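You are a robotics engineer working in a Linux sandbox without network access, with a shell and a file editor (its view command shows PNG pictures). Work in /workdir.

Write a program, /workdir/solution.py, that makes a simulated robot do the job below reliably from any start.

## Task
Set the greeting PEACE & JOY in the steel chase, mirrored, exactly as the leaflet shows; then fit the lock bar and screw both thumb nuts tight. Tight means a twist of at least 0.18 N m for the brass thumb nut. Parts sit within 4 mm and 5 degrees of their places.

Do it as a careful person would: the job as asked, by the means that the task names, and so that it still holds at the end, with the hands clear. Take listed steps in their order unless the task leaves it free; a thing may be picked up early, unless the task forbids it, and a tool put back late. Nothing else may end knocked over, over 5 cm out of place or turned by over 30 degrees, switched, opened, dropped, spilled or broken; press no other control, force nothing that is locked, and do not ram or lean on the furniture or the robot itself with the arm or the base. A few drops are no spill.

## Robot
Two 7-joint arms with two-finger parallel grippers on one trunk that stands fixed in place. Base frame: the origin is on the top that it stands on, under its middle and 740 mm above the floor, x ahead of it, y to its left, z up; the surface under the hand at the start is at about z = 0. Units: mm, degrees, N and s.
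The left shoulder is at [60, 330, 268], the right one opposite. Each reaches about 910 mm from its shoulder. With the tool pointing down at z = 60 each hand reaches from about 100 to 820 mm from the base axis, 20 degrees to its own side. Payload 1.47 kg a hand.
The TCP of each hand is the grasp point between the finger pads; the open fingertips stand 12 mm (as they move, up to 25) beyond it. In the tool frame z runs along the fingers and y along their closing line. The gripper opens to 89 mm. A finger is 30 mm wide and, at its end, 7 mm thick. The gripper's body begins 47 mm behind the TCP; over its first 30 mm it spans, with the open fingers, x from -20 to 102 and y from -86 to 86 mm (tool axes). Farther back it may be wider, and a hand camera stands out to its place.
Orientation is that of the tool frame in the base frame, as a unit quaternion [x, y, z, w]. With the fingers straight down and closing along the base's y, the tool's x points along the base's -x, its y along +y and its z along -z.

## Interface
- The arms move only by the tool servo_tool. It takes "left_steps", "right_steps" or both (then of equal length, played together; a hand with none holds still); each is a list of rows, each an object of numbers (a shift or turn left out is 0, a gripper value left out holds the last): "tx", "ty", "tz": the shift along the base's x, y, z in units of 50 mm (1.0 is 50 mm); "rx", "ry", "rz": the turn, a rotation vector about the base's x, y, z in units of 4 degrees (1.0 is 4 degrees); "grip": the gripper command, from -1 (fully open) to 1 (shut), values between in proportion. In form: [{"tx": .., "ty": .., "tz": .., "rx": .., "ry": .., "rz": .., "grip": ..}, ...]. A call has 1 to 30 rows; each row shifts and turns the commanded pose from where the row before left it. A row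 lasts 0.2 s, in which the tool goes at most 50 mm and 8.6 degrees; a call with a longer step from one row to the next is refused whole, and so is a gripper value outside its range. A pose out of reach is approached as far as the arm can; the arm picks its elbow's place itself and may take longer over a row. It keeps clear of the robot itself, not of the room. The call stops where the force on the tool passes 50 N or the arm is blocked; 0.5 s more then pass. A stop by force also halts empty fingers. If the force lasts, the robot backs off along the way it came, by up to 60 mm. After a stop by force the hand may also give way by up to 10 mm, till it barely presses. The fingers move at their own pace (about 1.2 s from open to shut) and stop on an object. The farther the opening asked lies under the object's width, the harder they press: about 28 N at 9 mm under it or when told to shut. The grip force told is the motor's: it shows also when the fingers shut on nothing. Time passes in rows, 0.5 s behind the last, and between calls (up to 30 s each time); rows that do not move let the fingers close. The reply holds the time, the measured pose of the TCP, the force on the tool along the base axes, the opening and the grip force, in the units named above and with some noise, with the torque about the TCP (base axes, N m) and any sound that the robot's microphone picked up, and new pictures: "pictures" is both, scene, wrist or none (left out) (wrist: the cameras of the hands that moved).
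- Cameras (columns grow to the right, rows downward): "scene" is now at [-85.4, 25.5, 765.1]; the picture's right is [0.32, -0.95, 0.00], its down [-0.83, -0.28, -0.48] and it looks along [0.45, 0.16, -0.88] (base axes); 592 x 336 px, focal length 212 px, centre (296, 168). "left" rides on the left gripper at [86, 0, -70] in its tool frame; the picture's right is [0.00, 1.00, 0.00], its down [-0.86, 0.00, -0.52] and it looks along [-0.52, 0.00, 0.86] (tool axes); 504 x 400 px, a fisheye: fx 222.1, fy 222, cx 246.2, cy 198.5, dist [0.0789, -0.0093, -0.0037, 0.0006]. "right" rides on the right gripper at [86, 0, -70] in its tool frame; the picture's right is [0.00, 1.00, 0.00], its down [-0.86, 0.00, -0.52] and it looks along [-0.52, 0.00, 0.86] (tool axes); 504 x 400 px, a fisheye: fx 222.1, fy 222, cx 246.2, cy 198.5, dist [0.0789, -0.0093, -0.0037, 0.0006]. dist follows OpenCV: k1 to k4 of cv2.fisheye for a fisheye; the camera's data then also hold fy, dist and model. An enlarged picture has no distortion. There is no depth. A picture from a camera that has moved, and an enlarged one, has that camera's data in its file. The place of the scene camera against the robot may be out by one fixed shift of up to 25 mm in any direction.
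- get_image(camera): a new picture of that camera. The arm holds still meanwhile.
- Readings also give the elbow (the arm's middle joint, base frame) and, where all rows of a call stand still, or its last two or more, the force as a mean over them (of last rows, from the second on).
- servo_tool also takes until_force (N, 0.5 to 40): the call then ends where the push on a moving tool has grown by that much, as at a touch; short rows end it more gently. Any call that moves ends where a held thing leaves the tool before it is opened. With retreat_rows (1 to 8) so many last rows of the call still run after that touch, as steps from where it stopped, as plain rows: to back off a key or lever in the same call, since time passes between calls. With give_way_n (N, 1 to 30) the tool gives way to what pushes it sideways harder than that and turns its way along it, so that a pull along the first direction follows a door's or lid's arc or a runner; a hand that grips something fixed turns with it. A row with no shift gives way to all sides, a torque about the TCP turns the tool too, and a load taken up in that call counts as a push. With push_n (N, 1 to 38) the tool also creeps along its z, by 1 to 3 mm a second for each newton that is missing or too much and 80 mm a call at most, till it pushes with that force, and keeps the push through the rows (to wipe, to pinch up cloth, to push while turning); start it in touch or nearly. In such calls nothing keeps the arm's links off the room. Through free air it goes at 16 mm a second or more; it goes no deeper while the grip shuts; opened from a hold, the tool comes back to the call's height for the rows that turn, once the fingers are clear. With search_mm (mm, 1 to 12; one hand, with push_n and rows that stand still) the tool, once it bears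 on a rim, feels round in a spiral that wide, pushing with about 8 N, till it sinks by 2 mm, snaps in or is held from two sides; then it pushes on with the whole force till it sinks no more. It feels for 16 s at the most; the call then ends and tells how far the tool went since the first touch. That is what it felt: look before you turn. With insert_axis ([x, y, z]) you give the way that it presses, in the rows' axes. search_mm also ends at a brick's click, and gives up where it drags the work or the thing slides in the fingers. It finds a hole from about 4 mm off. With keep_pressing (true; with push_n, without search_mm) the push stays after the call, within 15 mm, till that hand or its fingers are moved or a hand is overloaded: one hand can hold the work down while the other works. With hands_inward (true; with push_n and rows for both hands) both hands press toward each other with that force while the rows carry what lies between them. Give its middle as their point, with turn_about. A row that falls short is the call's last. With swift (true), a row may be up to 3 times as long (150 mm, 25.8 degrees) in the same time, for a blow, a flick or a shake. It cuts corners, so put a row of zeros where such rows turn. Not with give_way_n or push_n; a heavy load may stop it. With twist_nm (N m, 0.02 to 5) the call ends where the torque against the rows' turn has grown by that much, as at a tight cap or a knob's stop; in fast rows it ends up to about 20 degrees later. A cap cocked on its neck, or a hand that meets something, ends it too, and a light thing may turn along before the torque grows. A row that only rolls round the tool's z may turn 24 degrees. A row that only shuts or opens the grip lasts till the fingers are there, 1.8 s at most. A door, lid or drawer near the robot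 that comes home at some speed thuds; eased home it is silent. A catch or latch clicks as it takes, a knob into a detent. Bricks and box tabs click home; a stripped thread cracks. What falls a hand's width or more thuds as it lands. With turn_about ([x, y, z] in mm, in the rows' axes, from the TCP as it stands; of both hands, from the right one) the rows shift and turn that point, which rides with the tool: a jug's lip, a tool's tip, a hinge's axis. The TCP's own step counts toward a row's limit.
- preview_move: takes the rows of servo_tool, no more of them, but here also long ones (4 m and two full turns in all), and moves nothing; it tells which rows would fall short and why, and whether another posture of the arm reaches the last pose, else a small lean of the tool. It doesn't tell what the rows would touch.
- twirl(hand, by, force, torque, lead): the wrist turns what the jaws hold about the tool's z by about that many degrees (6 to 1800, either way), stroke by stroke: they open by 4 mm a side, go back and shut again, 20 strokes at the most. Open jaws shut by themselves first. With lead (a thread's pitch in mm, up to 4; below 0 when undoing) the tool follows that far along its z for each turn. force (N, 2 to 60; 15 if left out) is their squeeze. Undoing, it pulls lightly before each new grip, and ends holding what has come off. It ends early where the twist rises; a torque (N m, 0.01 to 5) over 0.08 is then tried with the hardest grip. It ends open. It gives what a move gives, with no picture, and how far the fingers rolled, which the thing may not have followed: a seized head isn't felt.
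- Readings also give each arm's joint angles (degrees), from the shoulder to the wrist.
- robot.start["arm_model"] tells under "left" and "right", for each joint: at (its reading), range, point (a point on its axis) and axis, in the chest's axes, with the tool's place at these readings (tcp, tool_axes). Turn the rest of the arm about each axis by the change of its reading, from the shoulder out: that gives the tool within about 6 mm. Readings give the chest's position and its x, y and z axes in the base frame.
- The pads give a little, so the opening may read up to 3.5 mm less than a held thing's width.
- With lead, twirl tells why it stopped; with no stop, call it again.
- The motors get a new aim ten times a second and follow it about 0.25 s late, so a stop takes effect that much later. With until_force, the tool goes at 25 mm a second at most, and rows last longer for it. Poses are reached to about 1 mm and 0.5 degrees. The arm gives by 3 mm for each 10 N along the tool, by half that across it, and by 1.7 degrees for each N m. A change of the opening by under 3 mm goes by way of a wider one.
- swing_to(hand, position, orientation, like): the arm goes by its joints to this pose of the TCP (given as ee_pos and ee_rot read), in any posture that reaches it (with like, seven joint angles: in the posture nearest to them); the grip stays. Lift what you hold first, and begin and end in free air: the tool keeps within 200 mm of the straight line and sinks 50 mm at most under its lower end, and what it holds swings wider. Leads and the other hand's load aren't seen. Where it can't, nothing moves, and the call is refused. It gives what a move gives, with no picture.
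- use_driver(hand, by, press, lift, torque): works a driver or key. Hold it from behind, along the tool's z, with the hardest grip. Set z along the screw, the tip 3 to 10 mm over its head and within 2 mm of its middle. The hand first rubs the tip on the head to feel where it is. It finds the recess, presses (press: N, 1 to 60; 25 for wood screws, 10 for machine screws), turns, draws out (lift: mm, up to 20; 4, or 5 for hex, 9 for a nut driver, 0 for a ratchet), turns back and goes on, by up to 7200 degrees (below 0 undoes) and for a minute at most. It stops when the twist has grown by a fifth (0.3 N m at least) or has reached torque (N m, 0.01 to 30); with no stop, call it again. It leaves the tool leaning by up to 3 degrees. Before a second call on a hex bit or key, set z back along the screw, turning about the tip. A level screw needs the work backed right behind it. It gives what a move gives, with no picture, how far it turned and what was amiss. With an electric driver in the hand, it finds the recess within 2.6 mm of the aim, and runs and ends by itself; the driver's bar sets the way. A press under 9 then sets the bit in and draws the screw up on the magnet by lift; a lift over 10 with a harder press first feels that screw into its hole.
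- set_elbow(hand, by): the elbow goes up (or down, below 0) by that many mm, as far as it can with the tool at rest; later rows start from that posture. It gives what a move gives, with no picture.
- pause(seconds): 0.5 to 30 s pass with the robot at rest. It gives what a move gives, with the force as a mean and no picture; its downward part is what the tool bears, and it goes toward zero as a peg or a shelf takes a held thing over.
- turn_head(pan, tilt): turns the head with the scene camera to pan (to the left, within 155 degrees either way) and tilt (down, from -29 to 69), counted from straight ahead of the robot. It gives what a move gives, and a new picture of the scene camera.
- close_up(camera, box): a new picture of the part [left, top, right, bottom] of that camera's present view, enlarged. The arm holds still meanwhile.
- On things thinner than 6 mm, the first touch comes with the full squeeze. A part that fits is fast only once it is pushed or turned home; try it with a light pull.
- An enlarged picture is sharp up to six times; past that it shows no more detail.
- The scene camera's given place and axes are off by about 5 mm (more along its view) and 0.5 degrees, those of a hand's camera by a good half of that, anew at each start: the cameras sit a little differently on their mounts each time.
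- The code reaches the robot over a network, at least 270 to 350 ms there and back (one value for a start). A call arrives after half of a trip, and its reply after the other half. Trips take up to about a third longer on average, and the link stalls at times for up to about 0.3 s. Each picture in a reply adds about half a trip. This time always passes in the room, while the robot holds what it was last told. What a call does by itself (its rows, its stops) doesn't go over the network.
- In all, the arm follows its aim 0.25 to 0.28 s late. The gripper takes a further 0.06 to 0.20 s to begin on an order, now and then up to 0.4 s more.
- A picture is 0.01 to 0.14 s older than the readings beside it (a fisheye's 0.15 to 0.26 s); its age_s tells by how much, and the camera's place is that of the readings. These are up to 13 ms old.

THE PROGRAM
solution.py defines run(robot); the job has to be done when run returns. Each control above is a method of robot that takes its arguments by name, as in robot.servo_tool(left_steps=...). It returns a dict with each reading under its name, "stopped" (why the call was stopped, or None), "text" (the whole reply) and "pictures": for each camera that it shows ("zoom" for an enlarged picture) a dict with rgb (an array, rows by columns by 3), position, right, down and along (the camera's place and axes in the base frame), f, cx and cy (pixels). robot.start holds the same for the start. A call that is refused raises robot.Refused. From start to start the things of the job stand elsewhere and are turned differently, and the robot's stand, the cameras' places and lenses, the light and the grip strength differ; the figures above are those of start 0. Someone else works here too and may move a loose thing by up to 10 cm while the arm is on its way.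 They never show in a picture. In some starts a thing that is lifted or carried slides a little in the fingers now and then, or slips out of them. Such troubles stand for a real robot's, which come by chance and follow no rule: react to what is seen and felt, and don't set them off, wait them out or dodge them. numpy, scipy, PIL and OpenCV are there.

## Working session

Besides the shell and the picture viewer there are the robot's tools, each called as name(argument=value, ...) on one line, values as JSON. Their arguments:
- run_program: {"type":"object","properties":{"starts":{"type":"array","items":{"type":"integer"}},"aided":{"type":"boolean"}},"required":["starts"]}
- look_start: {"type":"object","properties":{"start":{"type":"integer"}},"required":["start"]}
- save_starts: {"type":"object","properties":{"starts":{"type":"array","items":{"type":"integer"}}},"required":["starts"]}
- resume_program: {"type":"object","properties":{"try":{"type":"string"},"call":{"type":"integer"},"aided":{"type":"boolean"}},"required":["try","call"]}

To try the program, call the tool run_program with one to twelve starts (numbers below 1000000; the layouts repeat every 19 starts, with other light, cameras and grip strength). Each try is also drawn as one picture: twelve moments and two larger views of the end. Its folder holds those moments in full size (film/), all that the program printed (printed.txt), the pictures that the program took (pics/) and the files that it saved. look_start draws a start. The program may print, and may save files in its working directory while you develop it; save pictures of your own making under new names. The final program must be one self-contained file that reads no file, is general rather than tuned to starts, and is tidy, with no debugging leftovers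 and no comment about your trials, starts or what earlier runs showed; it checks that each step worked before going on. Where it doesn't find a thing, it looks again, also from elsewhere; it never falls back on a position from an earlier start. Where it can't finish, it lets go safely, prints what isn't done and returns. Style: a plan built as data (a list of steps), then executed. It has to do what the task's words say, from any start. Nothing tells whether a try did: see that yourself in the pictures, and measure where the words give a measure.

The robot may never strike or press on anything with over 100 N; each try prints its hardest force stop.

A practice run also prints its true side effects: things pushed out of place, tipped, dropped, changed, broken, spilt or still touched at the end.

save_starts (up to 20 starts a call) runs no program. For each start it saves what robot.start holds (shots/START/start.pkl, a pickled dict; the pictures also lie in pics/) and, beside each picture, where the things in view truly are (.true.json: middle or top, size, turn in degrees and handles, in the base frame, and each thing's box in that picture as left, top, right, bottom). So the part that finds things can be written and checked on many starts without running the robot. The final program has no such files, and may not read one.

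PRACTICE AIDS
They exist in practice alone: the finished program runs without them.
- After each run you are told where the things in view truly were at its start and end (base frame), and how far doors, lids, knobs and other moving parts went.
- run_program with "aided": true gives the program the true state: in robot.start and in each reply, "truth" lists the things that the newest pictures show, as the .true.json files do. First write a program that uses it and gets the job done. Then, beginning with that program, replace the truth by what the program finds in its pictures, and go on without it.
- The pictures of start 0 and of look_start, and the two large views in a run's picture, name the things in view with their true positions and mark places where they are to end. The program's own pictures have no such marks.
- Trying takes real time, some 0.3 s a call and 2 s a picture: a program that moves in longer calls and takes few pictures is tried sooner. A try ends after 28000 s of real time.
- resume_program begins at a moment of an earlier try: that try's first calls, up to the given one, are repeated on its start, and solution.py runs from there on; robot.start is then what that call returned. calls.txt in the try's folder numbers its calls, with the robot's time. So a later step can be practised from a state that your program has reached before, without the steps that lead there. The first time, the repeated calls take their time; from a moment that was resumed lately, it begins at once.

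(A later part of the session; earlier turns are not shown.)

run_program(starts=[9,13,14,16], aided=true)

```text
start 9: the program ran to its end; ended at 804 s after 559 calls; force stops 0; side effects: none; picture: runs/013_start9/film.png
truly, at the start (base frame, mm): steel type chase middle [230.0, 274.0, 16.0], turned -67.0 degrees; red star type middle [168.0, 7.0, 12.0], turned -124.0 degrees; letter e type middle [183.0, 462.0, 12.0], turned -120.0 degrees; letter c type middle [441.0, 76.0, 12.0], turned -100.0 degrees; letter a type middle [283.0, 567.0, 12.0], turned -85.0 degrees; letter e type middle [296.0, -6.0, 12.0], turned -62.0 degrees; letter p type middle [282.0, 450.0, 12.0], turned -96.0 degrees; red star type middle [463.0, 543.0, 12.0], turned -62.0 degrees; grey spacer middle [361.0, 459.0, 10.0], turned -72.0 degrees; green tree type middle [425.0, -2.0, 12.0], turned -55.0 degrees; letter y type middle [103.0, 490.0, 12.0], turned -132.0 degrees; letter o type middle [144.0, 91.0, 12.0], turned -85.0 degrees; letter j type middle [379.0, 539.0, 12.0], turned -85.0 degrees; ampersand type middle [279.0, 70.0, 12.0], turned -84.0 degrees; grey spacer middle [353.0, 95.0, 10.0], turned -80.0 degrees; alloy lock bar middle [384.0, 348.0, 6.0], turned 4.0 degrees
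truly, at the end (base frame, mm): steel type chase middle [230.0, 274.0, 16.0], turned -67.0 degrees; red star type middle [221.0, 368.0, 20.0], turned -67.0 degrees; letter e type middle [265.0, 267.0, 20.0], turned -68.0 degrees; letter c type middle [242.0, 320.0, 20.0], turned -68.0 degrees; letter a type middle [253.0, 292.0, 20.0], turned -68.0 degrees; letter e type middle [231.0, 343.0, 20.0], turned -67.0 degrees; letter p type middle [274.0, 245.0, 20.0], turned -68.0 degrees; red star type middle [285.0, 220.0, 20.0], turned -68.0 degrees; grey spacer middle [361.0, 459.0, 10.0], turned -72.0 degrees; green tree type middle [194.0, 287.0, 20.0], turned -67.0 degrees; letter y type middle [204.0, 262.0, 20.0], turned -67.0 degrees; letter o type middle [144.0, 91.0, 12.0], turned -85.0 degrees; letter j type middle [379.0, 539.0, 12.0], turned -85.0 degrees; ampersand type middle [279.0, 70.0, 12.0], turned -84.0 degrees; grey spacer middle [184.0, 311.0, 18.0], turned -67.0 degrees; alloy lock bar middle [384.0, 348.0, 6.0], turned 4.0 degrees
#238 set A as block 4 of line 1: the A has slid too far in the fingers
#338 set P as block 6 of line 1: the P is not where it should be
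#378 set P as block 6 of line 1: the P has slid too far in the fingers
#547 set Y as block 3 of line 2: the right hand did not arrive: out of reach
#548 have the hands empty and up: the right hand did not arrive: out of reach
#549 have the hands empty and up: the right hand did not arrive: out of reach
#550 have the hands empty and up: the right hand did not arrive: out of reach
#551 have the hands empty and up: the right hand did not arrive: out of reach
#552 have the hands empty and up: the right hand did not arrive: out of reach
#553 have the hands empty and up: the right hand did not arrive: out of reach
#554 have the hands empty and up: the right hand did not arrive: out of reach
#555 have the hands empty and up: the right hand did not arrive: out of reach
#556 have the hands empty and up: the right hand did not arrive: out of reach
#557 have the hands empty and up: the right hand did not arrive: out of reach
#558 have the hands empty and up: the right hand did not arrive: out of reach
#559 let go: the right hand did not arrive: out of reach
#559 Not done: have the hands empty and up; find the chase and all parts; set Y as block 3 of line 2; set O as block 4 of line 2; set J as block

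start 13: the program ran to its end; ended at 1072 s after 716 calls; force stops 1, the hardest at 50 N; side effects: none; picture: runs/013_start13/film.png
truly, at the start (base frame, mm): steel type chase middle [236.0, 255.0, 16.0], turned -83.0 degrees; red star type middle [152.0, 6.0, 12.0], turned -107.0 degrees; letter e type middle [236.0, 452.0, 12.0], turned -82.0 degrees; letter c type middle [436.0, 60.0, 12.0], turned -116.0 degrees; letter a type middle [361.0, 521.0, 12.0], turned -82.0 degrees; letter e type middle [292.0, -6.0, 12.0], turned -94.0 degrees; letter p type middle [325.0, 431.0, 12.0], turned -79.0 degrees; red star type middle [474.0, 536.0, 12.0], turned -52.0 degrees; grey spacer middle [417.0, 439.0, 10.0], turned -78.0 degrees; green tree type middle [349.0, -26.0, 12.0], turned -93.0 degrees; letter y type middle [107.0, 425.0, 12.0], turned -53.0 degrees; letter o type middle [89.0, 156.0, 12.0], turned -103.0 degrees; letter j type middle [259.0, 498.0, 12.0], turned -119.0 degrees; ampersand type middle [328.0, 76.0, 12.0], turned -82.0 degrees; grey spacer middle [409.0, 159.0, 10.0], turned -62.0 degrees; alloy lock bar middle [398.0, 337.0, 6.0], turned 12.0 degrees
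truly, at the end (base frame, mm): steel type chase middle [236.0, 255.0, 16.0], turned -83.0 degrees; red star type middle [253.0, 348.0, 20.0], turned -83.0 degrees; letter e type middle [267.0, 240.0, 20.0], turned -83.0 degrees; letter c type middle [259.0, 298.0, 20.0], turned -83.0 degrees; letter a type middle [263.0, 268.0, 20.0], turned -83.0 degrees; letter e type middle [256.0, 322.0, 20.0], turned -83.0 degrees; letter p type middle [269.0, 217.0, 20.0], turned -83.0 degrees; red star type middle [273.0, 190.0, 20.0], turned -83.0 degrees; grey spacer middle [216.0, 180.0, 18.0], turned -83.0 degrees; green tree type middle [200.0, 318.0, 20.0], turned -83.0 degrees; letter y type middle [203.0, 291.0, 20.0], turned -83.0 degrees; letter o type middle [207.0, 261.0, 20.0], turned -83.0 degrees; letter j type middle [210.0, 237.0, 20.0], turned -83.0 degrees; ampersand type middle [213.0, 210.0, 20.0], turned -83.0 degrees; grey spacer middle [196.0, 343.0, 18.0], turned -83.0 degrees; alloy lock bar middle [249.0, 155.0, 14.0], turned -83.0 degrees
#635 fit the lock bar: the bar has slid too far in the fingers
capped

start 14: the program ran to its end; ended at 1042 s after 677 calls; force stops 0; side effects: none; picture: runs/013_start14/film.png
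truly, at the start (base frame, mm): steel type chase middle [241.0, 231.0, 16.0], turned -87.0 degrees; red star type middle [187.0, 61.0, 12.0], turned -81.0 degrees; letter e type middle [196.0, 394.0, 12.0], turned -92.0 degrees; letter c type middle [417.0, 53.0, 12.0], turned -121.0 degrees; letter a type middle [343.0, 411.0, 12.0], turned -101.0 degrees; letter e type middle [264.0, -19.0, 12.0], turned -92.0 degrees; letter p type middle [272.0, 407.0, 12.0], turned -93.0 degrees; red star type middle [497.0, 415.0, 12.0], turned -108.0 degrees; grey spacer middle [422.0, 365.0, 10.0], turned -92.0 degrees; green tree type middle [400.0, -15.0, 12.0], turned -63.0 degrees; letter y type middle [218.0, 449.0, 12.0], turned -87.0 degrees; letter o type middle [115.0, 66.0, 12.0], turned -114.0 degrees; letter j type middle [245.0, 495.0, 12.0], turned -73.0 degrees; ampersand type middle [283.0, 30.0, 12.0], turned -80.0 degrees; grey spacer middle [341.0, 43.0, 10.0], turned -78.0 degrees; alloy lock bar middle [347.0, 276.0, 6.0], turned 5.0 degrees
truly, at the end (base frame, mm): steel type chase middle [240.0, 231.0, 16.0], turned -87.0 degrees; red star type middle [264.0, 322.0, 20.0], turned -87.0 degrees; letter e type middle [270.0, 214.0, 20.0], turned -87.0 degrees; letter c type middle [267.0, 271.0, 20.0], turned -87.0 degrees; letter a type middle [268.0, 241.0, 20.0], turned -87.0 degrees; letter e type middle [266.0, 296.0, 20.0], turned -87.0 degrees; letter p type middle [271.0, 190.0, 20.0], turned -87.0 degrees; red star type middle [273.0, 163.0, 20.0], turned -87.0 degrees; grey spacer middle [208.0, 322.0, 18.0], turned -87.0 degrees; green tree type middle [209.0, 296.0, 20.0], turned -87.0 degrees; letter y type middle [210.0, 269.0,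 20.0], turned -87.0 degrees; letter o type middle [212.0, 239.0, 20.0], turned -87.0 degrees; letter j type middle [212.0, 214.0, 20.0], turned -87.0 degrees; ampersand type middle [214.0, 188.0, 20.0], turned -87.0 degrees; grey spacer middle [215.0, 158.0, 18.0], turned -87.0 degrees; alloy lock bar middle [245.0, 129.0, 14.0], turned -88.0 degrees
capped

start 16: the program ran to its end; ended at 801 s after 548 calls; force stops 0; side effects: none; picture: runs/013_start16/film.png
truly, at the start (base frame, mm): steel type chase middle [228.0, 281.0, 16.0], turned -78.0 degrees; red star type middle [156.0, 19.0, 12.0], turned -77.0 degrees; letter e type middle [293.0, 471.0, 12.0], turned -100.0 degrees; letter c type middle [476.0, 104.0, 12.0], turned -93.0 degrees; letter a type middle [368.0, 547.0, 12.0], turned -84.0 degrees; letter e type middle [311.0, -9.0, 12.0], turned -76.0 degrees; letter p type middle [353.0, 347.0, 12.0], turned -128.0 degrees; red star type middle [349.0, 465.0, 12.0], turned -90.0 degrees; grey spacer middle [401.0, 404.0, 10.0], turned -83.0 degrees; green tree type middle [374.0, -26.0, 12.0], turned -93.0 degrees; letter y type middle [116.0, 498.0, 12.0], turned -78.0 degrees; letter o type middle [183.0, 74.0, 12.0], turned -104.0 degrees; letter j type middle [253.0, 538.0, 12.0], turned -107.0 degrees; ampersand type middle [284.0, 88.0, 12.0], turned -102.0 degrees; grey spacer middle [360.0, 67.0, 10.0], turned -80.0 degrees; alloy lock bar middle [404.0, 298.0, 6.0], turned 0.0 degrees
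truly, at the end (base frame, mm): steel type chase middle [228.0, 281.0, 16.0], turned -78.0 degrees; red star type middle [238.0, 375.0, 20.0], turned -78.0 degrees; letter e type middle [260.0, 269.0, 20.0], turned -78.0 degrees; letter c type middle [248.0, 325.0, 20.0], turned -78.0 degrees; letter a type middle [254.0, 296.0, 20.0], turned -78.0 degrees; letter e type middle [243.0, 349.0, 20.0], turned -78.0 degrees; letter p type middle [264.0, 245.0, 20.0], turned -78.0 degrees; red star type middle [270.0, 219.0, 20.0], turned -78.0 degrees; grey spacer middle [401.0, 404.0, 10.0], turned -83.0 degrees; green tree type middle [187.0, 341.0, 20.0], turned -79.0 degrees; letter y type middle [192.0, 314.0, 20.0], turned -79.0 degrees; letter o type middle [198.0, 285.0, 20.0], turned -79.0 degrees; letter j type middle [203.0, 261.0, 20.0], turned -79.0 degrees; ampersand type middle [284.0, 88.0, 12.0], turned -102.0 degrees; grey spacer middle [182.0, 366.0, 18.0], turned -78.0 degrees; alloy lock bar middle [404.0, 298.0, 6.0], turned 0.0 degrees
#147 set star as block 1 of line 1: the star is not where it should be
#536 set J as block 5 of line 2: the right hand did not arrive: out of reach
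#537 have the hands empty and up: the right hand did not arrive: out of reach
#538 have the hands empty and up: the right hand did not arrive: out of reach
#539 have the hands empty and up: the right hand did not arrive: out of reach
#540 have the hands empty and up: the right hand did not arrive: out of reach
#541 have the hands empty and up: the right hand did not arrive: out of reach
#542 have the hands empty and up: the right hand did not arrive: out of reach
#543 have the hands empty and up: the right hand did not arrive: out of reach
#544 have the hands empty and up: the right hand did not arrive: out of reach
#545 have the hands empty and up: the right hand did not arrive: out of reach
#546 have the hands empty and up: the right hand did not arrive: out of reach
#547 have the hands empty and up: the right hand did not arrive: out of reach
#548 let go: the right hand did not arrive: out of reach
#548 Not done: have the hands empty and up; find the chase and all parts; set J as block 5 of line 2; set & as block 6 of line 2; set spacer as b
```

```bash
cd /workdir/runs; n=$(grep -n "did not arrive" 013_start9/out.txt | head -1 | cut -d: -f1); sed -n "$((n-16)),$((n+4))p" 013_start9/out.txt | cut -c1-260; echo; n=$(grep -n "did not arrive" 013_start16/out.txt | head -1 | cut -d: -f1); sed -n "$((n-10)),$((n+3))p" 013_start16/out.txt | cut -c1-260
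```

```text
   v532 sees ['Y'] (334.5 129.4 0.0|-132.0 0.0 0.0) d (-0.5 0.0 0.0|-0.2 0.0 0.0) a 0.96 
#533 t768 R reach_for.move [3] (330.1 125.8 61.5|-131.8 -0.1 -0.2)  w 44.8 F [0.2, -0.7, 0.4] J3 19 EY -201  
#534 t769 R settle.move [1] (332.5 126.3 60.0|-132.4 -0.2 -0.2)  w 44.8 F [0.7, 0.3, -0.3] J3 19 EY -203  
#535 t772 R reach_for.feel [7, 3.0] (333.5 127.4 34.5|-131.8 -0.1 0.3)  w 44.8 F [0.2, 0.7, 0.1] J3 18 EY -193  
   v536 sees ['Y'] (334.7 129.1 0.0|-132.1 0.0 0.0) d (0.1 0.3 0.0|-0.0 0.0 0.0) a 0.93 
#537 t775 R pick.grip [1] (333.4 127.2 34.7|-131.8 -0.1 0.3)  w 35.9 F [0.5, 0.5, 0.9] J3 18 EY -191  
#538 t776 R pick.move [3] (331.9 127.9 76.7|-131.8 -0.1 0.3) load (172.9 38.4 42.0|-64.8 0.0 0.0) w 35.9 F [-0.3, -1.3, -0.7] J3 19 EY -205  
#540 t778 R go.move [5] (274.7 186.4 78.7|-95.8 0.3 0.4) load (95.7 7.3 44.0|-28.8 0.4 0.1) w 35.9 F [0.3, 0.8, 0.9] J3 27 EY -185  
#541 t780 R go.move [4] (219.5 227.4 77.0|-67.4 -0.1 -0.2) load (36.6 -29.3 42.3|-0.4 0.0 -0.5) w 35.9 F [0.5, 0.3, -0.6] J3 32 EY -158  
   v542 fit_held Y d (-0.7 0.3 -1.4|-0.0 -1.6 -0.0) a 0.91
   v542 track_chase ['chase'] (229.8 274.2 0.0|-67.2 0.0 0.0) d (-0.3 -1.1 0.0|-0.0 0.0 0.0) a 0.89 
#543 t782 R insert.move [3] (218.7 226.8 57.3|-67.2 1.3 -0.1) load (35.4 -28.8 21.3|-0.2 -0.1 -0.4) w 35.9 F [0.0, 0.2, 0.0] J3 32 EY -159  
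#544 t785 R insert.feel [11, 3.0] (219.4 227.5 45.1|-67.0 1.4 0.3) load (35.0 -27.6 9.1|-0.0 0.0 -0.0) w 35.9 F [-1.7, -1.8, 1.1] J3 31 EY -155  
#545 t789 R set_block.feel [17, 5] (205.7 258.5 45.3|-67.2 1.5 0.5) load (1.1 -28.1 9.3|-0.2 0.0 0.2) w 35.9 F [0.8, 0.3, -0.1] J3 30 EY -132  
#546 t790 R release.grip [1] (205.5 258.3 45.1|-66.8 1.6 0.5)  w 45.2 F [0.0, 0.1, 0.3] J3 30 EY -133  
#547 t792 R draw_back.move [3] (206.6 257.9 77.6|-66.8 1.6 0.5)  w 45.2 F [0.0, -0.4, 0.2] J3 31 EY -144  right hand out of reach, approached as far as the arm can: row 2 (row 2: the arm would meet the other arm; short by 7.0 mm and 0.0 degrees)
PRINT set Y as block 3 of line 2: the right hand did not arrive: out of reach
== have the hands empty and up cpu 80
#548 t793 R draw_back.move [3] (206.5 258.1 77.5|-66.8 1.6 0.5)  w 45.2 F [0.3, 1.0, 0.8] J3 31 EY -141  right hand out of reach, approached as far as the arm can: row 1 (row 1: the arm would meet the other arm; short by 15.0 mm and 0.0 degrees)
PRINT have the hands empty and up: the right hand did not arrive: out of reach
== have the hands empty and up cpu 80

   v528 fit_held J d (-0.8 0.2 0.8|-0.1 -0.1 0.0) a 0.90
   v528 track_chase ['chase'] (228.1 281.6 0.0|-78.8 0.0 0.0) d (-0.1 -0.1 0.0|0.0 0.0 0.0) a 0.97 
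#529 t775 R insert.move [3] (211.0 224.0 55.3|-78.3 -0.3 0.2) load (44.6 -28.0 20.8|0.2 -0.0 0.2) w 36.1 F [0.4, 0.6, -0.7] J3 26 EY -152  
#530 t776 R settle.move [1] (210.6 223.9 55.6|-78.3 -0.3 0.2) load (44.6 -28.4 21.1|0.2 -0.0 0.2) w 36.1 F [-1.1, 0.5, 0.2] J3 26 EY -151  
#531 t777 R settle.move [1] (209.8 223.4 55.7|-78.8 -0.3 -0.4) load (45.0 -29.5 21.2|-0.3 -0.0 -0.4) w 36.1 F [-0.3, 0.4, 0.2] J3 26 EY -153  
#532 t778 R settle.move [1] (210.9 222.9 55.4|-78.2 -0.2 0.1) load (45.6 -28.3 20.9|0.3 0.1 0.1) w 36.1 F [-0.5, -1.3, -0.1] J3 26 EY -152  
#533 t782 R insert.feel [11, 3.0] (210.9 223.8 43.4|-78.8 -0.2 0.1) load (44.8 -28.1 8.9|-0.3 -0.0 0.0) w 36.1 F [-1.3, -0.1, 0.5] J3 25 EY -150 STOP stopped in row 11 (right hand): touch 
#534 t786 R set_block.feel [15, 5] (205.0 252.9 43.7|-78.8 -0.3 0.1) load (15.1 -28.2 9.2|-0.3 -0.1 0.1) w 36.1 F [0.0, -1.7, 0.9] J3 24 EY -132  
#535 t787 R release.grip [1] (204.2 253.9 43.6|-78.8 -0.3 0.1)  w 45.2 F [0.1, 0.3, -0.2] J3 24 EY -128  
#536 t788 R draw_back.move [3] (204.7 253.6 64.7|-78.8 -0.3 0.2)  w 45.2 F [-0.7, 0.8, 0.1] J3 25 EY -134  right hand out of reach, approached as far as the arm can: row 2 (row 2: the arm would meet the other arm; short by 19.0 mm and 0.0 degrees)
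PRINT set J as block 5 of line 2: the right hand did not arrive: out of reach
== have the hands empty and up cpu 78
#537 t789 R draw_back.move [3] (204.7 253.6 64.6|-78.8 -0.3 0.1)  w 45.2 F [-0.2, -0.1, -0.6] J3 25 EY -134  right hand out of reach, approached as far as the arm can: row 1 (row 1: the arm would meet the other arm; short by 15.0 mm and 0.0 degrees)
PRINT have the hands empty and up: the right hand did not arrive: out of reach
```

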